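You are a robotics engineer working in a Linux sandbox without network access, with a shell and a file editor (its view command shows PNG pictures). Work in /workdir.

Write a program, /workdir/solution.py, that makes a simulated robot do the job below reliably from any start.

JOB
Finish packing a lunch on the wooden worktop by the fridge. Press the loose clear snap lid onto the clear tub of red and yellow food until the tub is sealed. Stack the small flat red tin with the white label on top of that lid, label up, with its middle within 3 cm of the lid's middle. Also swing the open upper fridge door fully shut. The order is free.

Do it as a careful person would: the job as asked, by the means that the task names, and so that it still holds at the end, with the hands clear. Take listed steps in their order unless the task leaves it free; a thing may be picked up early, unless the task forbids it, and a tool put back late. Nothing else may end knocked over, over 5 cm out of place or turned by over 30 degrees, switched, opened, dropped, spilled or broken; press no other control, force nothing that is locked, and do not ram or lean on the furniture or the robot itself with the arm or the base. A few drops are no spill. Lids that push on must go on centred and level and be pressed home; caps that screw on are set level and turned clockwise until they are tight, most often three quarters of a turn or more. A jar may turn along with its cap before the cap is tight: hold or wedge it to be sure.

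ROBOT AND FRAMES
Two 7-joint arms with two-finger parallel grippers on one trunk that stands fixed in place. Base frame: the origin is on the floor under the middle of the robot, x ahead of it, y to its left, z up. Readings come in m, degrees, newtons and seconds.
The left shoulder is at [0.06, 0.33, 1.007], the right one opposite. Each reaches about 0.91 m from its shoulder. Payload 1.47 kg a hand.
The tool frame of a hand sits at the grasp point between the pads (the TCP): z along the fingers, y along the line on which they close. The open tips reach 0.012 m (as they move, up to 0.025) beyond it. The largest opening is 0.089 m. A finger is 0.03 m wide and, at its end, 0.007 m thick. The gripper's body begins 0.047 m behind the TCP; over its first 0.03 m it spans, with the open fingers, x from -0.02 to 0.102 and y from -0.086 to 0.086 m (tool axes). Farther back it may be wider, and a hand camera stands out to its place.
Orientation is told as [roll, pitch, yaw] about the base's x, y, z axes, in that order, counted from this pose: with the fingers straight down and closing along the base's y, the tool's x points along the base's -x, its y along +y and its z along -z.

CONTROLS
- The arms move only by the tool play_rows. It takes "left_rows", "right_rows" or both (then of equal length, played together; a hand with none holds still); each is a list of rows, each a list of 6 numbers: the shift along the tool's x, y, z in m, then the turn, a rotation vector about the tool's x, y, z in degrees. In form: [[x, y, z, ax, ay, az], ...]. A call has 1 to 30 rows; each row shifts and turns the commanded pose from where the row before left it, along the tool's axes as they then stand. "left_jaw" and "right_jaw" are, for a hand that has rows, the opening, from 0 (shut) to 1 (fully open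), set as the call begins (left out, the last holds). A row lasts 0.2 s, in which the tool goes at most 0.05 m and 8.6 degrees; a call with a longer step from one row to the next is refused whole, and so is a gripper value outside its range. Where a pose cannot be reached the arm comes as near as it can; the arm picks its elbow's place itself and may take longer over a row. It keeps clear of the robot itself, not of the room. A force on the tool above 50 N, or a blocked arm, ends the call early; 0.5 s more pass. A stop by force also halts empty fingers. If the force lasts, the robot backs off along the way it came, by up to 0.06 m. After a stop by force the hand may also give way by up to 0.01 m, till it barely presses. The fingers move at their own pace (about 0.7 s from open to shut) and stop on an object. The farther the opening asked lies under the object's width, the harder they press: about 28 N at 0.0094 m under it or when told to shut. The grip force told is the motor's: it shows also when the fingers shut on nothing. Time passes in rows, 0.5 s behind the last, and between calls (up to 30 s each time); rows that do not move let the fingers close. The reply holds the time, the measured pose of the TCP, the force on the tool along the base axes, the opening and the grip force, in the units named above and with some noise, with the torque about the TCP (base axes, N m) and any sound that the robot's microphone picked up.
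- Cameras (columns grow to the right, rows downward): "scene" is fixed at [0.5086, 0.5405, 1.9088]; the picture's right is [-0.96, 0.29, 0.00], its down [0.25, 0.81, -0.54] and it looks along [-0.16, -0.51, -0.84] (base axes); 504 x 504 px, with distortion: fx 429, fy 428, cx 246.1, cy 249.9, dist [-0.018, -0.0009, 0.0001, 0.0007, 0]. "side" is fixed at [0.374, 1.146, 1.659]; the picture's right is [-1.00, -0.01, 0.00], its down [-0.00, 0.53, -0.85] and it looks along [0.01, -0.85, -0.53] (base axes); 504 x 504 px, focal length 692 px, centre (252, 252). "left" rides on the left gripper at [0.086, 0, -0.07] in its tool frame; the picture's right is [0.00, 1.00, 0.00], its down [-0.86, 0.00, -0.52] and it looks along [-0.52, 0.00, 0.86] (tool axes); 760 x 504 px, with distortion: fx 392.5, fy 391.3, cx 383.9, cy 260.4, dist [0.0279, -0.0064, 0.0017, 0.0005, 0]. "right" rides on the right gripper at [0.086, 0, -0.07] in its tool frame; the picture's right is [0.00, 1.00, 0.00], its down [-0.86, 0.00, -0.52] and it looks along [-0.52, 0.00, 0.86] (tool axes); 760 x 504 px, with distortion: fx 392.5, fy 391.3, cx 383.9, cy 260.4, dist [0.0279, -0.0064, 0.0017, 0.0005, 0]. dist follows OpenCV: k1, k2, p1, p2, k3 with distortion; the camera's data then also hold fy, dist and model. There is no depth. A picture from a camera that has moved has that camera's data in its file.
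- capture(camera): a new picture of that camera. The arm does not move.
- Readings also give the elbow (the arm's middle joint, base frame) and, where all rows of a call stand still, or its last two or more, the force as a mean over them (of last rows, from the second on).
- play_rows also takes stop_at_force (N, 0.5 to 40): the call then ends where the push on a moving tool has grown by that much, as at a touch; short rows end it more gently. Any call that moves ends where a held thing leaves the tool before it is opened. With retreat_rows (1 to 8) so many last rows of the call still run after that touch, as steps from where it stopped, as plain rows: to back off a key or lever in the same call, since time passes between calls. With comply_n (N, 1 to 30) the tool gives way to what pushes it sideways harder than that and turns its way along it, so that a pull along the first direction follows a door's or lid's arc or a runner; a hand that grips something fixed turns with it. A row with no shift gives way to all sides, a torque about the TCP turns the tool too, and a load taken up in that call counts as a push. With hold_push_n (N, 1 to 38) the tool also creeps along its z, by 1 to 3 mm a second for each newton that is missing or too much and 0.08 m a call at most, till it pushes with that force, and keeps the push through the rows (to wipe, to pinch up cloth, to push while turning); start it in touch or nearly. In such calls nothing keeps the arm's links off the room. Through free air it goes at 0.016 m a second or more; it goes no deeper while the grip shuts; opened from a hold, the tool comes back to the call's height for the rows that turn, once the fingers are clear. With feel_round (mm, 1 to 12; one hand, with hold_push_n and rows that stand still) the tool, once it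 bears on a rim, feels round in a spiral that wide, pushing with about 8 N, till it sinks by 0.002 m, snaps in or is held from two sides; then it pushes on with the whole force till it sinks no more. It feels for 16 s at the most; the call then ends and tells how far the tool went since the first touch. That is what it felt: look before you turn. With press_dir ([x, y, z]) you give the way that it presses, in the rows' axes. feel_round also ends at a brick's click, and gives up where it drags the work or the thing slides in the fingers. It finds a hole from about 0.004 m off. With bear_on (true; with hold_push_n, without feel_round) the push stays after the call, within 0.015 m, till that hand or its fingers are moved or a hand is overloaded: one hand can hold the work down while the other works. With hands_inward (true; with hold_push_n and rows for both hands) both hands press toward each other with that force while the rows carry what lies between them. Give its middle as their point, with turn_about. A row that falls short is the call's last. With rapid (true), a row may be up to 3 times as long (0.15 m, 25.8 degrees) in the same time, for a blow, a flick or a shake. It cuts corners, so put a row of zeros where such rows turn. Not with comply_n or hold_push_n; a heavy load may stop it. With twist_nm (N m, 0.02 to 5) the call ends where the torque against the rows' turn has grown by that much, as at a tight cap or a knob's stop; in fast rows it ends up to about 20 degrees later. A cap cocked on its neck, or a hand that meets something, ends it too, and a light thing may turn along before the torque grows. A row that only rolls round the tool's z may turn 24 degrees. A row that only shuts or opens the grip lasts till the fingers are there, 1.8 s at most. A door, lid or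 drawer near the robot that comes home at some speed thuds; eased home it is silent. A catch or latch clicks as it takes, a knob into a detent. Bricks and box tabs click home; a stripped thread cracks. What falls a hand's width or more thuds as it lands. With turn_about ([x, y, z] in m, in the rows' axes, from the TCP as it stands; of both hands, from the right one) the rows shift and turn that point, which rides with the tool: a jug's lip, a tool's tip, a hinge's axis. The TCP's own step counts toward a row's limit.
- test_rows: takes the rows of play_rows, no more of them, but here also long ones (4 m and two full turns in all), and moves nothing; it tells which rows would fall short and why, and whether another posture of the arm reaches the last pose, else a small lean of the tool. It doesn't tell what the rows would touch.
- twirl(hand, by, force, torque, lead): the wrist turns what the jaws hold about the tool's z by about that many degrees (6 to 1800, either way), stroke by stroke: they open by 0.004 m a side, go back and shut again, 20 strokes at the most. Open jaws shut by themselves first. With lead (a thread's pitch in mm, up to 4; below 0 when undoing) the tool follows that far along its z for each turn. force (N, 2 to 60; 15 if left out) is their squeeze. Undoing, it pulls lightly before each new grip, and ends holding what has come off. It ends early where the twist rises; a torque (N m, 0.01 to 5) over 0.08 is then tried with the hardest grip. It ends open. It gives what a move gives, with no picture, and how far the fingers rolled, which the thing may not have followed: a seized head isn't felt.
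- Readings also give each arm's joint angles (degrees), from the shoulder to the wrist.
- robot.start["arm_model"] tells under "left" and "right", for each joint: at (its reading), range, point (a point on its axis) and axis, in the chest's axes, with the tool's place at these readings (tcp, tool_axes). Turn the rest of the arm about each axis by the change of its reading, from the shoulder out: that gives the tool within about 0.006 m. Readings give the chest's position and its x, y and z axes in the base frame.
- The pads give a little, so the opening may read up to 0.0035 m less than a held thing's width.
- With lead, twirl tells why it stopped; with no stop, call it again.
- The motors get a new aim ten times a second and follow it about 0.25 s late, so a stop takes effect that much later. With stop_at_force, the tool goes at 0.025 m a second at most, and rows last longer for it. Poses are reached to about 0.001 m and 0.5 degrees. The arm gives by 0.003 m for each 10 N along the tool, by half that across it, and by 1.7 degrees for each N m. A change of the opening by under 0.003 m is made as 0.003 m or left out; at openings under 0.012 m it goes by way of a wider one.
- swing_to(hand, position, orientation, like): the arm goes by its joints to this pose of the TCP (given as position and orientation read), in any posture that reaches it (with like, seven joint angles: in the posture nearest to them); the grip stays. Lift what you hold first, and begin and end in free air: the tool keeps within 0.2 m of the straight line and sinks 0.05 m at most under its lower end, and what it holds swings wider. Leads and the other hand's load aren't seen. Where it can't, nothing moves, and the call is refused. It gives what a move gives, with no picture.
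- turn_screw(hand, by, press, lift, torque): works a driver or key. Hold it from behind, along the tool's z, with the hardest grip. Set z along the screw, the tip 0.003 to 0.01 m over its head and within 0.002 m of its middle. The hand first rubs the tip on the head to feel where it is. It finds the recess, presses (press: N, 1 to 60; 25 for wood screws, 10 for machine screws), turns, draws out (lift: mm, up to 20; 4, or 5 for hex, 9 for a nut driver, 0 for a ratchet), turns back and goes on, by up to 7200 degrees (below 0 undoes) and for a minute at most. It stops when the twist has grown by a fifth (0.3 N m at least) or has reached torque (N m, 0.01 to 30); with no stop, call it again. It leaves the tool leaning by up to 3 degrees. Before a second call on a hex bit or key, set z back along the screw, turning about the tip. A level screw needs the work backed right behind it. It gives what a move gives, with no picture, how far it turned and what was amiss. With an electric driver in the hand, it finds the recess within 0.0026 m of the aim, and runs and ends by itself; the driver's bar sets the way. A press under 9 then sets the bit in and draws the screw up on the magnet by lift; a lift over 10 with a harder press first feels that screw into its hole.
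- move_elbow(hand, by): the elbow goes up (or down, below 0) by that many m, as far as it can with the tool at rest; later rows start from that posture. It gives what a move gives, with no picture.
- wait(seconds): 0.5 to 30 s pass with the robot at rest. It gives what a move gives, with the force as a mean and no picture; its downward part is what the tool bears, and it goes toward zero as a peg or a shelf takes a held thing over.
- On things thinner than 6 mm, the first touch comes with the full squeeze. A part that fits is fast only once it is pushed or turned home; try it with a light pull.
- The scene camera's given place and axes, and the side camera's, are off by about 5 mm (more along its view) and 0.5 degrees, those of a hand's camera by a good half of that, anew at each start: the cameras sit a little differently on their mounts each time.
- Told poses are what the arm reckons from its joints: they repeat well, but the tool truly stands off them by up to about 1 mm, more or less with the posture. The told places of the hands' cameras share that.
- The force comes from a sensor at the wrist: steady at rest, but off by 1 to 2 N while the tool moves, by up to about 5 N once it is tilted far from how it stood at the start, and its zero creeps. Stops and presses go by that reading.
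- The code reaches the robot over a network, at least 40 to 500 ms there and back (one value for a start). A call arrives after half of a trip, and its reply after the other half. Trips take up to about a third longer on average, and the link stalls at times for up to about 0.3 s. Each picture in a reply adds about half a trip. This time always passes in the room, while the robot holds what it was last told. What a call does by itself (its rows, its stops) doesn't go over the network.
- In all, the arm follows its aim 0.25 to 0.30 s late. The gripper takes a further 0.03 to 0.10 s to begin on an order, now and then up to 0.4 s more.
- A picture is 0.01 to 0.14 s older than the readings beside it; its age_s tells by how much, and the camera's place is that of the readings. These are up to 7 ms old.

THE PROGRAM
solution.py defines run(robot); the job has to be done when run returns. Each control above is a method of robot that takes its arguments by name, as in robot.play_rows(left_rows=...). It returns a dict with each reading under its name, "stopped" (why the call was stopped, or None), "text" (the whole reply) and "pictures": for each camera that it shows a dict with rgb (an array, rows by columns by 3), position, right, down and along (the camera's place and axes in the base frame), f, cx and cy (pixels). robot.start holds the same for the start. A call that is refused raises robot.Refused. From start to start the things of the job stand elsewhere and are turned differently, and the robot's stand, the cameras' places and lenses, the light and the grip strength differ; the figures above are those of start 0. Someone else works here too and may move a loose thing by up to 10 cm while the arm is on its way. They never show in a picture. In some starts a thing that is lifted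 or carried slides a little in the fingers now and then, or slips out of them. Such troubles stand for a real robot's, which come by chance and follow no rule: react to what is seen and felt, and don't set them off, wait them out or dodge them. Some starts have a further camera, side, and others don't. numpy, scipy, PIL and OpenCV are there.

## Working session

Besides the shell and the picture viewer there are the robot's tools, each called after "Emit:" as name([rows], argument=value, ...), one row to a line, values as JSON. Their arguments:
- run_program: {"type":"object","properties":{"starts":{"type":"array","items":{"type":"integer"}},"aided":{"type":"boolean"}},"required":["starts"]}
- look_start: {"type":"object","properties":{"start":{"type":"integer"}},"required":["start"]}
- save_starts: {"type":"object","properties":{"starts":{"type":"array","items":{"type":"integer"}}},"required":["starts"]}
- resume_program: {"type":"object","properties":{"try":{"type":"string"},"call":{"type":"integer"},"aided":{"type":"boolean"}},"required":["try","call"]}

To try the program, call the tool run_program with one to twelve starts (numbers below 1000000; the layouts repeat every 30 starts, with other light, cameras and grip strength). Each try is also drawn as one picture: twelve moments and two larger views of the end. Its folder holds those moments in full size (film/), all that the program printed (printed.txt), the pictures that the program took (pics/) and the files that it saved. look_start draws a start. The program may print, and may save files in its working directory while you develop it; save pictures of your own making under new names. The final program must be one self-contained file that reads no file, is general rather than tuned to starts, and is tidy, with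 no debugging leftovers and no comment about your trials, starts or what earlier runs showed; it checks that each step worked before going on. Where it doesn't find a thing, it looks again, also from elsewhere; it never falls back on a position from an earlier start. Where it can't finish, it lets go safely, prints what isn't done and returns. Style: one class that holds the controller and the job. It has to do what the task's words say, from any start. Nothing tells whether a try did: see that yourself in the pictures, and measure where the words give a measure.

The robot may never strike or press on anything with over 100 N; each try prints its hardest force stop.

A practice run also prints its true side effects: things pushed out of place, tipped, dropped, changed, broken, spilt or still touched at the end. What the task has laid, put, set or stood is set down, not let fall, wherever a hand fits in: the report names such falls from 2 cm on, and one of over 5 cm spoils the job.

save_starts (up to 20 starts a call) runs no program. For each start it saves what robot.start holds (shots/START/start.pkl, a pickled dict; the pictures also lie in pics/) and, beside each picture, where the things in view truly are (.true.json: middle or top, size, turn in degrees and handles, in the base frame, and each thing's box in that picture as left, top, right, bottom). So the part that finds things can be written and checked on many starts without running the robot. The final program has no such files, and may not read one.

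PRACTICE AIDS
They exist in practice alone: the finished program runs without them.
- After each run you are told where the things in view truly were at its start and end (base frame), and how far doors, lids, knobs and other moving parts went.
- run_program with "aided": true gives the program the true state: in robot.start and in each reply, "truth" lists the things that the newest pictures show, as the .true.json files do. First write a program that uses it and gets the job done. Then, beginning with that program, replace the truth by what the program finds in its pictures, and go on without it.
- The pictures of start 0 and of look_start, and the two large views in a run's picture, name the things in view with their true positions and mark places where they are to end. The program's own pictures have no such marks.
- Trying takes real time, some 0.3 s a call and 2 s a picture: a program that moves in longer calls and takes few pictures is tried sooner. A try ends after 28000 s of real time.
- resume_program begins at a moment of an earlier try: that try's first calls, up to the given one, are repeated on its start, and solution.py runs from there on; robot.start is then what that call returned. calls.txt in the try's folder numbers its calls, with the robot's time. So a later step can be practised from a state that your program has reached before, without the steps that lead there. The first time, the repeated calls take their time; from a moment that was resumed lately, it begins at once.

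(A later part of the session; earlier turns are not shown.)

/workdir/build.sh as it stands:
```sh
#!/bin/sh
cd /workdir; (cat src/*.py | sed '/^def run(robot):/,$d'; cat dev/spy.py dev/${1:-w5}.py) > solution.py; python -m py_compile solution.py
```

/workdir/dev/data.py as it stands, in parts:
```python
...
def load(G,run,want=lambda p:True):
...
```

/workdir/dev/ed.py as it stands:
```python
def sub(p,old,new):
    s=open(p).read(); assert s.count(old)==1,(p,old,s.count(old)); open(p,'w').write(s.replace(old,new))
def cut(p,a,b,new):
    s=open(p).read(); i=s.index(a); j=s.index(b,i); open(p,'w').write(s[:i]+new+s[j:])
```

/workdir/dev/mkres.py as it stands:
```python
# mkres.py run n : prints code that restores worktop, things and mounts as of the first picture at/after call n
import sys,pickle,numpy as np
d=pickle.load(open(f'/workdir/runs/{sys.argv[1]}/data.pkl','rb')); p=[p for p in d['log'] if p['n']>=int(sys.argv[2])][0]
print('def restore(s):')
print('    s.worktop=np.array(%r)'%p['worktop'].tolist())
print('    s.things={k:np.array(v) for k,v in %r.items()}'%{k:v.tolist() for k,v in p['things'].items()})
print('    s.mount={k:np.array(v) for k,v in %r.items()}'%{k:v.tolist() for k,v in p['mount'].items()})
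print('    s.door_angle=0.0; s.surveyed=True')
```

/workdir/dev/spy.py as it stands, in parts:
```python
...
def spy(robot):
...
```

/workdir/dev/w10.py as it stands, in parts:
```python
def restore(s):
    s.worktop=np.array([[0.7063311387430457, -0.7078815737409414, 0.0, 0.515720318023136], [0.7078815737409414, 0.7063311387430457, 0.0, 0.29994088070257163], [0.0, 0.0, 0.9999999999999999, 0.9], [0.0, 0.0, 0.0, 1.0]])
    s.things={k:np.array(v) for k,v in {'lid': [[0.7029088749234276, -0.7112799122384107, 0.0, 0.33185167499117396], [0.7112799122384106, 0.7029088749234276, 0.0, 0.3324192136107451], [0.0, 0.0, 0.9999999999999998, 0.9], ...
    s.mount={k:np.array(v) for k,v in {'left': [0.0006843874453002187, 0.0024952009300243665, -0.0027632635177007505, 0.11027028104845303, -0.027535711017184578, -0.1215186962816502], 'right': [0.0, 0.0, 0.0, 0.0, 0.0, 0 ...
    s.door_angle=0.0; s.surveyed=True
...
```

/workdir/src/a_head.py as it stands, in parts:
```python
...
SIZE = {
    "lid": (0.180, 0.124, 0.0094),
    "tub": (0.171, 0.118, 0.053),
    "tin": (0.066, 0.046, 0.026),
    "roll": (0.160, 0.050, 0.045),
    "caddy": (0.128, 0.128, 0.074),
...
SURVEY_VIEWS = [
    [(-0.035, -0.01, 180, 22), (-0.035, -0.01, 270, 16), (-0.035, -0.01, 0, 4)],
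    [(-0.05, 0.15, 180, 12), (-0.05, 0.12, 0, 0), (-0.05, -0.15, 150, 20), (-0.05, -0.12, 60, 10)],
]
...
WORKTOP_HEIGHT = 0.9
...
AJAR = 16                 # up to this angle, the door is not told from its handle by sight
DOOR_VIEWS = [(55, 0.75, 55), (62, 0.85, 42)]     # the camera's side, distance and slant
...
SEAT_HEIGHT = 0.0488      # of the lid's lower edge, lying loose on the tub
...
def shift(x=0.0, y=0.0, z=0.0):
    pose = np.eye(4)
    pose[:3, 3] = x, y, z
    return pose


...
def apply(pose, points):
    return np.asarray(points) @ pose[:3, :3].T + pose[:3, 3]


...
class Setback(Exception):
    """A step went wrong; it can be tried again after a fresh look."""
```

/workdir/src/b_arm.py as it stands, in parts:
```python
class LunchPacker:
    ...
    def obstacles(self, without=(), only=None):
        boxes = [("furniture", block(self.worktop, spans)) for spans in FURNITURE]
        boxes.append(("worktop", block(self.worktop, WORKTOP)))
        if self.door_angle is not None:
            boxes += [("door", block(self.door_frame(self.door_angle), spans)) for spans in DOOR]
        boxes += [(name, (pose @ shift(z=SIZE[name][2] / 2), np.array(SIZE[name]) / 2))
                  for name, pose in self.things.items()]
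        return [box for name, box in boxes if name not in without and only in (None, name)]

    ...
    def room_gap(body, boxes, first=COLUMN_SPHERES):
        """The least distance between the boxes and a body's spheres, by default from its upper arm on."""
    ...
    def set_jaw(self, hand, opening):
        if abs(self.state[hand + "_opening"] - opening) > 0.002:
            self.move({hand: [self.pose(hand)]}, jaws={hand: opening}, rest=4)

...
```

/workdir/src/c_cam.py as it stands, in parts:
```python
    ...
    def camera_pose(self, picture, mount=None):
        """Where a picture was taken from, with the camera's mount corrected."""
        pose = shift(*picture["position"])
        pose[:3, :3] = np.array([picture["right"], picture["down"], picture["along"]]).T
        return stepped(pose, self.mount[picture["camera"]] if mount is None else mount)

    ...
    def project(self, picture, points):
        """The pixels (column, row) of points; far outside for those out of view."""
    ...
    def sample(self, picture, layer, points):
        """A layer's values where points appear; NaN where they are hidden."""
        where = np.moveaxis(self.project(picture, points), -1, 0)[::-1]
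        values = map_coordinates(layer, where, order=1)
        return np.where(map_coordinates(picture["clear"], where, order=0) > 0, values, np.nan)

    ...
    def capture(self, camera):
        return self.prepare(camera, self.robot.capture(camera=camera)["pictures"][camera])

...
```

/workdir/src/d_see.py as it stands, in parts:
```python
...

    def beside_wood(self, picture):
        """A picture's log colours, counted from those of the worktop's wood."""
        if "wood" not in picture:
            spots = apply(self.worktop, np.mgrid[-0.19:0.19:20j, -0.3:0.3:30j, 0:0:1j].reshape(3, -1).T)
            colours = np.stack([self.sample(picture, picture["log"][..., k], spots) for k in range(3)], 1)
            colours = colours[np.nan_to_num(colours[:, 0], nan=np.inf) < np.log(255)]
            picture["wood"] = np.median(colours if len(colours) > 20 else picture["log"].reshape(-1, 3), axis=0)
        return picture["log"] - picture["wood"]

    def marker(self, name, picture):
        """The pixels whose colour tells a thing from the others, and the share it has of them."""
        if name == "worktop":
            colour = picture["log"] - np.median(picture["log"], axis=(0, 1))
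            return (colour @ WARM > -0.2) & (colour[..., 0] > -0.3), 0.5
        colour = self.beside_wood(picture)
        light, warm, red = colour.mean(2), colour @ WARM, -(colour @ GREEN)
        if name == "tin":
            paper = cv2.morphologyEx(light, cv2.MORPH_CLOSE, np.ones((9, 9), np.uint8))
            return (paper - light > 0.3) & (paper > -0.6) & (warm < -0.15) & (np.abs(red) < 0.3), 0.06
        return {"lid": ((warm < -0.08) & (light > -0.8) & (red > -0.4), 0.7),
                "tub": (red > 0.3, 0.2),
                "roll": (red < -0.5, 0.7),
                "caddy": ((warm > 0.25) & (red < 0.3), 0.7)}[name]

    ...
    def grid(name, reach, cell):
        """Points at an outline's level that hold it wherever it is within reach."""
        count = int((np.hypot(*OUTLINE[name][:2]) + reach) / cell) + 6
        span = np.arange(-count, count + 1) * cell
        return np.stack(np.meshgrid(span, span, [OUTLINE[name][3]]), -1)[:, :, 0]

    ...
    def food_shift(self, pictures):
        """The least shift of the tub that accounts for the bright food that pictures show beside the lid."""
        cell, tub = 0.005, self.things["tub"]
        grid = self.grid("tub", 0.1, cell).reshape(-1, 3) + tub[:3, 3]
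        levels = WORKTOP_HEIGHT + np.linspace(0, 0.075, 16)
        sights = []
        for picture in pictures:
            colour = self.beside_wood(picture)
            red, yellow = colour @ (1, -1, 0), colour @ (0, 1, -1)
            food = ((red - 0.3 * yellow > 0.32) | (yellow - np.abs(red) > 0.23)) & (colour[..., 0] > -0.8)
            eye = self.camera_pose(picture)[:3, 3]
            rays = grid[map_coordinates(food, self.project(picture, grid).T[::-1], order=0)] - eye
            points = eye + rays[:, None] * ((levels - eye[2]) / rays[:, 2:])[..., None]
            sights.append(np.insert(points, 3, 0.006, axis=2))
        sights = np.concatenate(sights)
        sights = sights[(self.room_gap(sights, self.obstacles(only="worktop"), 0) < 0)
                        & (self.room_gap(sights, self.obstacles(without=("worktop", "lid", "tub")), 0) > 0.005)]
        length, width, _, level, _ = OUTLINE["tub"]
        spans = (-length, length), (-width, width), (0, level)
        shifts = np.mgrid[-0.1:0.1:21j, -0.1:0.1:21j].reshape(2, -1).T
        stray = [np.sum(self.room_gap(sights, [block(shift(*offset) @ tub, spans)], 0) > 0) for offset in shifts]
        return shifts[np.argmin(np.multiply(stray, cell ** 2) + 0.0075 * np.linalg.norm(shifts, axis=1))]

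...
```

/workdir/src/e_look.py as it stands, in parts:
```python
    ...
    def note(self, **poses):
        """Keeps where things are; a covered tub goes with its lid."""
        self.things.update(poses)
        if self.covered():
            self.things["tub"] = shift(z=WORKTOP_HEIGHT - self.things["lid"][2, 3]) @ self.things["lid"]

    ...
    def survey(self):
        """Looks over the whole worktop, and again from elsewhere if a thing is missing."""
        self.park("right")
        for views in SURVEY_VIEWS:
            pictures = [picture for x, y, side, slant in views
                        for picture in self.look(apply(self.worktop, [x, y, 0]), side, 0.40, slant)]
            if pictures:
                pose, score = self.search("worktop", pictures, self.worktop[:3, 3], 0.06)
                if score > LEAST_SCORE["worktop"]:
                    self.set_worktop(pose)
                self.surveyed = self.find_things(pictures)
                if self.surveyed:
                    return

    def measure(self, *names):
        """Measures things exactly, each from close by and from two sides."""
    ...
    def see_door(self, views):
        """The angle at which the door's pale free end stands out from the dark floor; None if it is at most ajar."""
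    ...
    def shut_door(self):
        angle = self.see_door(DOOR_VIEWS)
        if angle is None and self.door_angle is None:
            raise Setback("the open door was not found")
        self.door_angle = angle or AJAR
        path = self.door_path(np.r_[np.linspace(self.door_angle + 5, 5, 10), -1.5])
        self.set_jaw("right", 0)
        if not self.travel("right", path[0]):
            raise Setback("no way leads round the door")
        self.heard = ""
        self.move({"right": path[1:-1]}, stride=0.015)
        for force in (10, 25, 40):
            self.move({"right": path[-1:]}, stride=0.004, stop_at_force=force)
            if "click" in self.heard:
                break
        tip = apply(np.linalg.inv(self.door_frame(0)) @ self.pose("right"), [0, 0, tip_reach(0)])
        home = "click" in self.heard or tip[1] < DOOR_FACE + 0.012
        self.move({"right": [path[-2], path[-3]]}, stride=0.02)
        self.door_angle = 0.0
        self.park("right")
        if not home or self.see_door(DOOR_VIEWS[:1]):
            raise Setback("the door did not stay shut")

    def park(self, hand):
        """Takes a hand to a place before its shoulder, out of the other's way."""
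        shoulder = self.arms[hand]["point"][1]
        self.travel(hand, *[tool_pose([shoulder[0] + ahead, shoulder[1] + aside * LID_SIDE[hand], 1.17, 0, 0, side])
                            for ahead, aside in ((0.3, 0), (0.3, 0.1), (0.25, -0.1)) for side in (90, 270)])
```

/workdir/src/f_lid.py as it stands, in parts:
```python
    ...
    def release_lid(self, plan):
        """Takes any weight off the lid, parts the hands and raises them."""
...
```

```bash
cd /workdir && PYTHONPATH=dev python - <<'E'
from ed import *
sub('src/e_look.py','''        self.park("right")
        for views in SURVEY_VIEWS:''','''        if self.door_angle is not None:
            self.park("right")
        for views in SURVEY_VIEWS:''')
sub('src/e_look.py','''        angle = self.see_door(DOOR_VIEWS)
        if angle is None and self.door_angle is None:
            raise Setback("the open door was not found")
        self.door_angle = angle or AJAR
''','''        self.door_angle = self.see_door(DOOR_VIEWS) or AJAR
''')
cut('src/d_see.py','    def beside_wood','    def marker','''    def sight_lines(self, picture, points, radius):
        """Spheres along the line of sight to each point, from the worktop up to the tallest thing's top."""
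        eye = self.camera_pose(picture)[:3, 3]
        rays, levels = points - eye, WORKTOP_HEIGHT + np.linspace(0, SIZE["caddy"][2], 16)
        return np.insert(eye + rays[:, None] * ((levels - eye[2]) / rays[:, 2:])[..., None], 3, radius, axis=2)

    def beside_wood(self, picture):
        """A picture's log colours, counted from those of the bare worktop."""
        if "wood" not in picture:
            spots = apply(self.worktop, np.mgrid[-0.19:0.19:39j, -0.3:0.3:61j, 0:0:1j].reshape(3, -1).T)
            spots = spots[self.room_gap(self.sight_lines(picture, spots, 0.015), self.obstacles(without=("worktop",)), 0) > 0]
            colours = np.stack([self.sample(picture, picture["log"][..., k], spots) for k in range(3)], 1)
            colours = colours[np.nan_to_num(colours[:, 0], nan=np.inf) < np.log(255)]
            picture["wood"] = np.median(colours if len(colours) > 20 else picture["log"].reshape(-1, 3), axis=0)
        return picture["log"] - picture["wood"]

''')
sub('src/d_see.py','''        levels = WORKTOP_HEIGHT + np.linspace(0, 0.075, 16)
''','')
cut('src/d_see.py','''            eye = self.camera_pose(picture)[:3, 3]
            rays = grid[map''','        sights = np.concatenate(sights)','''            spots = grid[map_coordinates(food, self.project(picture, grid).T[::-1], order=0)]
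            sights.append(self.sight_lines(picture, spots, 0.006))
''')
E
cat > dev/t25.py <<'E'
from t20 import *
import glob
def cases():
  for f in sorted(sum([glob.glob('runs/'+a+'/data.pkl') for a in sys.argv[1:]],[])):
    run=f.split('/')[1]; s,pics=load(G,run,lambda p:('excursion' in p['tag'] or 'tub_below' in p['tag']) and p['camera']!='side')
    n=2 if run[:3]=='028' else 3
    for k in range(0,len(pics),n):
        g=pics[k:k+n]; at(s,g[-1]); t=np.array(g[-1]['truth']['food tub']['centre'][:2])-s.things['tub'][:2,3]
        yield run,s,g,t
if __name__=='__main__':
    for run,s,g,t in cases():
        print(run[9:],g[0]['n'],'true',(t*100).round(),'all',(s.food_shift(g)*100).round(),*['%s %s'%(p['camera'][0],(s.food_shift([p])*100).round()) for p in g])
E
PYTHONPATH=dev python dev/t25.py '028*' '029*' '035*'
(python dev/mkres.py 035_start137 135; cat <<'E'
def run(robot):
    r,s=spy(robot); restore(s)
    s.capture('scene')
    s.park('right'); s.capture('scene')
    s.set_jaw('left',0); s.capture('scene')
    old=s.swing
    def sw(*a): old(*a); s.capture('scene')
    s.swing=sw
    s.note(lid=shift(z=SEAT_HEIGHT)@s.things['tub']); s.measure('lid')
E
) > dev/w10.py; ./build.sh w10
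```

```text
Traceback (most recent call last):
  File "/workdir/dev/t25.py", line 1, in <module>
    from t20 import *
  File "/workdir/dev/t20.py", line 1, in <module>
    from t2 import *
  File "/workdir/dev/t2.py", line 2, in <module>
    from data import *
  File "/workdir/dev/data.py", line 1, in <module>
    import pickle,glob,numpy as np,cv2,sys
ModuleNotFoundError: No module named 'cv2'
```

Emit:
resume_program(try="035_start137", call=138, aided=true)

```text
start 137: the program ran to its end; ended at 281 s after 16 calls; force stops 0; side effects: none; picture: runs/036_start137/film.png
truly, at the start (base frame, m): fridge door middle [0.669, -0.622, 1.262], turned to 35.0 degrees (shut 0.0, open 112.0); food tub middle [0.516, 0.242, 0.927], turned -150.0 degrees; tea tin middle [0.635, 0.024, 0.913], turned 81.0 degrees; lid middle [0.332, 0.332, 0.905], turned 45.0 degrees
truly, at the end (base frame, m): fridge door middle [0.755, -0.471, 1.262], turned to 0.0 degrees (shut 0.0, open 112.0); food tub middle [0.519, 0.235, 0.927], turned -149.0 degrees; tea tin middle [0.635, 0.024, 0.913], turned 81.0 degrees; lid middle [0.518, 0.235, 0.953], turned 30.0 degrees; bin bag roll middle [0.621, 0.369, 0.922], turned 135.0 degrees; caddy lid middle [0.748, 0.228, 0.968], turned 45.0 degrees; tea bag caddy middle [0.748, 0.228, 0.931], turned 45.0 degrees; utensil unit top drawer middle [0.505, 0.346, 0.767], slid to 0.0 (shut 0.0, open 0.384)
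truly, parts that move: fridge door turns from 0 (shut) to 112 (open) degrees: 35 at the start, -0 to 35 on the way, 0 at the end; utensil unit top drawer slides from 0 (shut) to 384 (open) mm: 0 at the start, 0 to 0 on the way, 0 at the end; utensil unit middle drawer slides from 0 (shut) to 384 (open) mm: 0 at the start, 0 to 0 on the way, 0 at the end; contact grill lid turns from 0 (shut) to 98 (open) degrees: -0 at the start, -0 to -0 on the way, -0 at the end
```

```bash
cd /workdir && echo $PYTHONPATH; grep -n capture runs/036_start137/log.txt | cut -c1-220;  python dev/t25.py '028*' '029*' '035*'
```

```text
1:1 capture scene food tub [0.519, 0.235, 0.927] -149.0 t0 [0.9, 0.953] tea tin [0.635, 0.024, 0.913] 81.0 t0 [0.9, 0.926] lid [0.518, 0.235, 0.953] 30.0 t0 [0.949, 0.958]
5:5 capture scene food tub [0.519, 0.235, 0.927] -149.0 t0 [0.9, 0.953] tea tin [0.635, 0.024, 0.913] 81.0 t0 [0.9, 0.926] lid [0.518, 0.235, 0.953] 30.0 t0 [0.949, 0.958]
7:7 capture scene food tub [0.519, 0.235, 0.927] -149.0 t0 [0.9, 0.953] tea tin [0.635, 0.024, 0.913] 81.0 t0 [0.9, 0.926] lid [0.518, 0.235, 0.953] 30.0 t0 [0.949, 0.958]
11:11 measure>look>travel>sw>capture scene food tub [0.519, 0.235, 0.927] -149.0 t0 [0.9, 0.953] tea tin [0.635, 0.024, 0.913] 81.0 t0 [0.9, 0.926] lid [0.518, 0.235, 0.953] 30.0 t0 [0.949, 0.958]
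12:12 measure>look>capture left food tub [0.519, 0.235, 0.927] -149.0 t0 [0.9, 0.953] tea tin [0.635, 0.024, 0.913] 81.0 t0 [0.9, 0.926] lid [0.518, 0.235, 0.953] 30.0 t0 [0.949, 0.958]
15:15 measure>look>travel>sw>capture scene food tub [0.519, 0.235, 0.927] -149.0 t0 [0.9, 0.953] tea tin [0.635, 0.024, 0.913] 81.0 t0 [0.9, 0.926] lid [0.518, 0.235, 0.953] 30.0 t0 [0.949, 0.958]
16:16 measure>look>capture left food tub [0.519, 0.235, 0.927] -149.0 t0 [0.9, 0.953] tea tin [0.635, 0.024, 0.913] 81.0 t0 [0.9, 0.926] lid [0.518, 0.235, 0.953] 30.0 t0 [0.949, 0.958]
121 57 true [6. 1.] all [5. 3.] l [5. 3.] r [0. 0.]
121 108 true [ 0. -0.] all [0. 0.] l [0. 0.] r [0. 0.]
122 101 true [-0. -0.] all [0. 0.] l [0. 0.] r [0. 0.]
123 62 true [ 0. -0.] all [0. 0.] l [0. 0.] r [0. 0.]
124 99 true [ 0. -0.] all [0. 0.] l [0. 0.] r [0. 0.]
125 95 true [-0. -0.] all [0. 0.] l [0. 0.] r [0. 0.]
126 56 true [0. 0.] all [0. 0.] l [0. 0.] r [0. 0.]
128 65 true [ 8. -4.] all [ 8. -3.] s [ 8. -3.] l [0. 0.] r [0. 0.]
128 72 true [3. 1.] all [3. 0.] s [2. 1.] l [2. 2.] r [0. 0.]
128 79 true [2. 4.] all [2. 2.] s [2. 2.] l [2. 2.] r [0. 0.]
128 86 true [-1.  3.] all [-1.  2.] s [0. 1.] l [-1.  2.] r [0. 0.]
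128 94 true [-0. -0.] all [0. 0.] s [0. 0.] l [0. 0.] r [0. 0.]
129 70 true [ 1. -1.] all [ 0. -1.] s [0. 0.] l [0. 0.] r [ 0. -1.]
129 77 true [9. 1.] all [8. 2.] s [7. 0.] l [8. 2.] r [6. 4.]
129 84 true [1. 2.] all [1. 1.] s [0. 0.] l [1. 1.] r [0. 0.]
129 91 true [-1.  4.] all [0. 2.] s [0. 2.] l [0. 2.] r [0. 0.]
129 98 true [-5.  4.] all [-4.  1.] s [-3.  1.] l [-4.  1.] r [-1. -1.]
129 106 true [-0.  0.] all [0. 0.] s [0. 0.] l [0. 0.] r [0. 0.]
130 112 true [6. 2.] all [6. 2.] s [4. 4.] l [4. 1.] r [0. 0.]
130 119 true [2. 4.] all [2. 4.] s [2. 3.] l [1. 4.] r [0. 0.]
130 126 true [-2.  6.] all [-2.  5.] s [-1.  5.] l [-2.  5.] r [0. 0.]
130 133 true [-5.  3.] all [-5.  2.] s [-4.  2.] l [0. 0.] r [-3. -1.]
130 140 true [-2. -1.] all [-2.  0.] s [-2.  0.] l [0. 0.] r [-2.  0.]
130 147 true [ 1. -3.] all [0. 0.] s [0. 0.] l [0. 0.] r [0. 0.]
130 154 true [ 3. -1.] all [ 2. -1.] s [0. 0.] l [ 2. -1.] r [0. 0.]
130 162 true [-0.  0.] all [0. 0.] s [0. 0.] l [0. 0.] r [0. 0.]
131 67 true [ 5. -7.] all [ 5. -7.] s [ 6. -6.] l [0. 0.] r [ 3. -8.]
131 74 true [ 2. -0.] all [1. 0.] s [1. 0.] l [0. 0.] r [0. 0.]
131 81 true [2. 2.] all [2. 1.] s [2. 1.] l [2. 1.] r [0. 0.]
131 88 true [1. 9.] all [1. 8.] s [1. 8.] l [1. 7.] r [0. 0.]
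131 95 true [-1.  1.] all [0. 1.] s [0. 1.] l [0. 0.] r [0. 0.]
131 103 true [-0. -0.] all [0. 0.] s [0. 0.] l [0. 0.] r [0. 0.]
132 63 true [6. 7.] all [6. 5.] s [5. 5.] l [6. 5.] r [0. 0.]
132 70 true [-0.  5.] all [0. 3.] s [0. 3.] l [-1.  2.] r [0. 0.]
132 77 true [-2.  2.] all [-2.  1.] s [-2.  0.] l [-2.  1.] r [-2.  0.]
132 84 true [-2.  0.] all [-1.  0.] s [0. 0.] l [0. 0.] r [-1.  0.]
132 91 true [ 0. -2.] all [ 0. -1.] s [0. 0.] l [0. 0.] r [ 0. -1.]
132 98 true [ 4. -4.] all [ 4. -4.] s [ 4. -4.] l [0. 0.] r [0. 0.]
132 105 true [2. 0.] all [0. 0.] s [0. 0.] l [0. 0.] r [0. 0.]
132 113 true [-0.  0.] all [0. 0.] s [0. 0.] l [0. 0.] r [0. 0.]
133 102 true [-1.  6.] all [-1.  5.] s [-1.  5.] l [-1.  5.] r [0. 0.]
133 164 true [0. 0.] all [0. 0.] s [0. 0.] l [0. 0.] r [0. 0.]
134 68 true [-5. -1.] all [-4. -2.] s [0. 0.] l [-4. -2.] r [0. 0.]
134 140 true [ 0. -0.] all [0. 0.] s [0. 0.] l [0. 0.] r [0. 0.]
135 63 true [-0.  0.] all [0. 0.] s [0. 0.] l [0. 0.] r [0. 0.]
136 63 true [-0. -0.] all [0. 0.] s [0. 0.] l [0. 0.] r [0. 0.]
137 64 true [-0.  0.] all [0. 0.] s [0. 0.] l [0. 0.] r [0. 0.]
137 133 true [-0.  0.] all [0. 0.] s [0. 0.] l [0. 0.] r [0. 0.]
138 63 true [-7.  4.] all [-6.  2.] s [-5.  2.] l [-6.  2.] r [0. 0.]
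138 127 true [-0.  0.] all [0. 0.] s [0. 0.] l [0. 0.] r [0. 0.]
```

```bash
cd /workdir && (python dev/mkres.py 035_start137 135; cat <<'E'
def run(robot):
    r,s=spy(robot); restore(s)
    s.capture('scene')
    plan=dict(at=s.things['tub'])
    old=s.move
    def mv(*a,**k): v=old(*a,**k); s.capture('scene'); s.capture('right'); return v
    s.move=mv
    s.release_lid(plan)
    pickle.dump(dict(start=dict(robot.start),log=r.log,truth=r.T),open('data.pkl','wb'))
E
) > dev/w10.py; ./build.sh w10
```

```text
(no output)
```

Emit:
resume_program(try="035_start137", call=136, aided=true)

```text
start 137: the program ran to its end; ended at 260 s after 7 calls; force stops 0; side effects: none; picture: runs/037_start137/film.png
truly, at the start (base frame, m): fridge door middle [0.669, -0.622, 1.262], turned to 35.0 degrees (shut 0.0, open 112.0); food tub middle [0.516, 0.242, 0.927], turned -150.0 degrees; tea tin middle [0.635, 0.024, 0.913], turned 81.0 degrees; lid middle [0.332, 0.332, 0.905], turned 45.0 degrees
truly, at the end (base frame, m): fridge door middle [0.755, -0.471, 1.262], turned to 0.0 degrees (shut 0.0, open 112.0); food tub middle [0.519, 0.235, 0.927], turned -149.0 degrees; tea tin middle [0.635, 0.024, 0.913], turned 81.0 degrees; lid middle [0.518, 0.235, 0.953], turned 30.0 degrees; bin bag roll middle [0.621, 0.369, 0.922], turned 135.0 degrees; caddy lid middle [0.748, 0.228, 0.968], turned 45.0 degrees; tea bag caddy middle [0.748, 0.228, 0.931], turned 45.0 degrees; utensil unit top drawer middle [0.505, 0.346, 0.767], slid to 0.0 (shut 0.0, open 0.384); contact grill lid middle [0.856, 0.601, 0.988], turned to -0.0 degrees (shut 0.0, open 98.0); contact grill middle [0.872, 0.585, 0.947], turned -135.0 degrees
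truly, parts that move: fridge door turns from 0 (shut) to 112 (open) degrees: 35 at the start, -0 to 35 on the way, 0 at the end; utensil unit top drawer slides from 0 (shut) to 384 (open) mm: 0 at the start, 0 to 0 on the way, 0 at the end; utensil unit middle drawer slides from 0 (shut) to 384 (open) mm: 0 at the start, 0 to 0 on the way, 0 at the end; contact grill lid turns from 0 (shut) to 98 (open) degrees: -0 at the start, -0 to -0 on the way, -0 at the end
```

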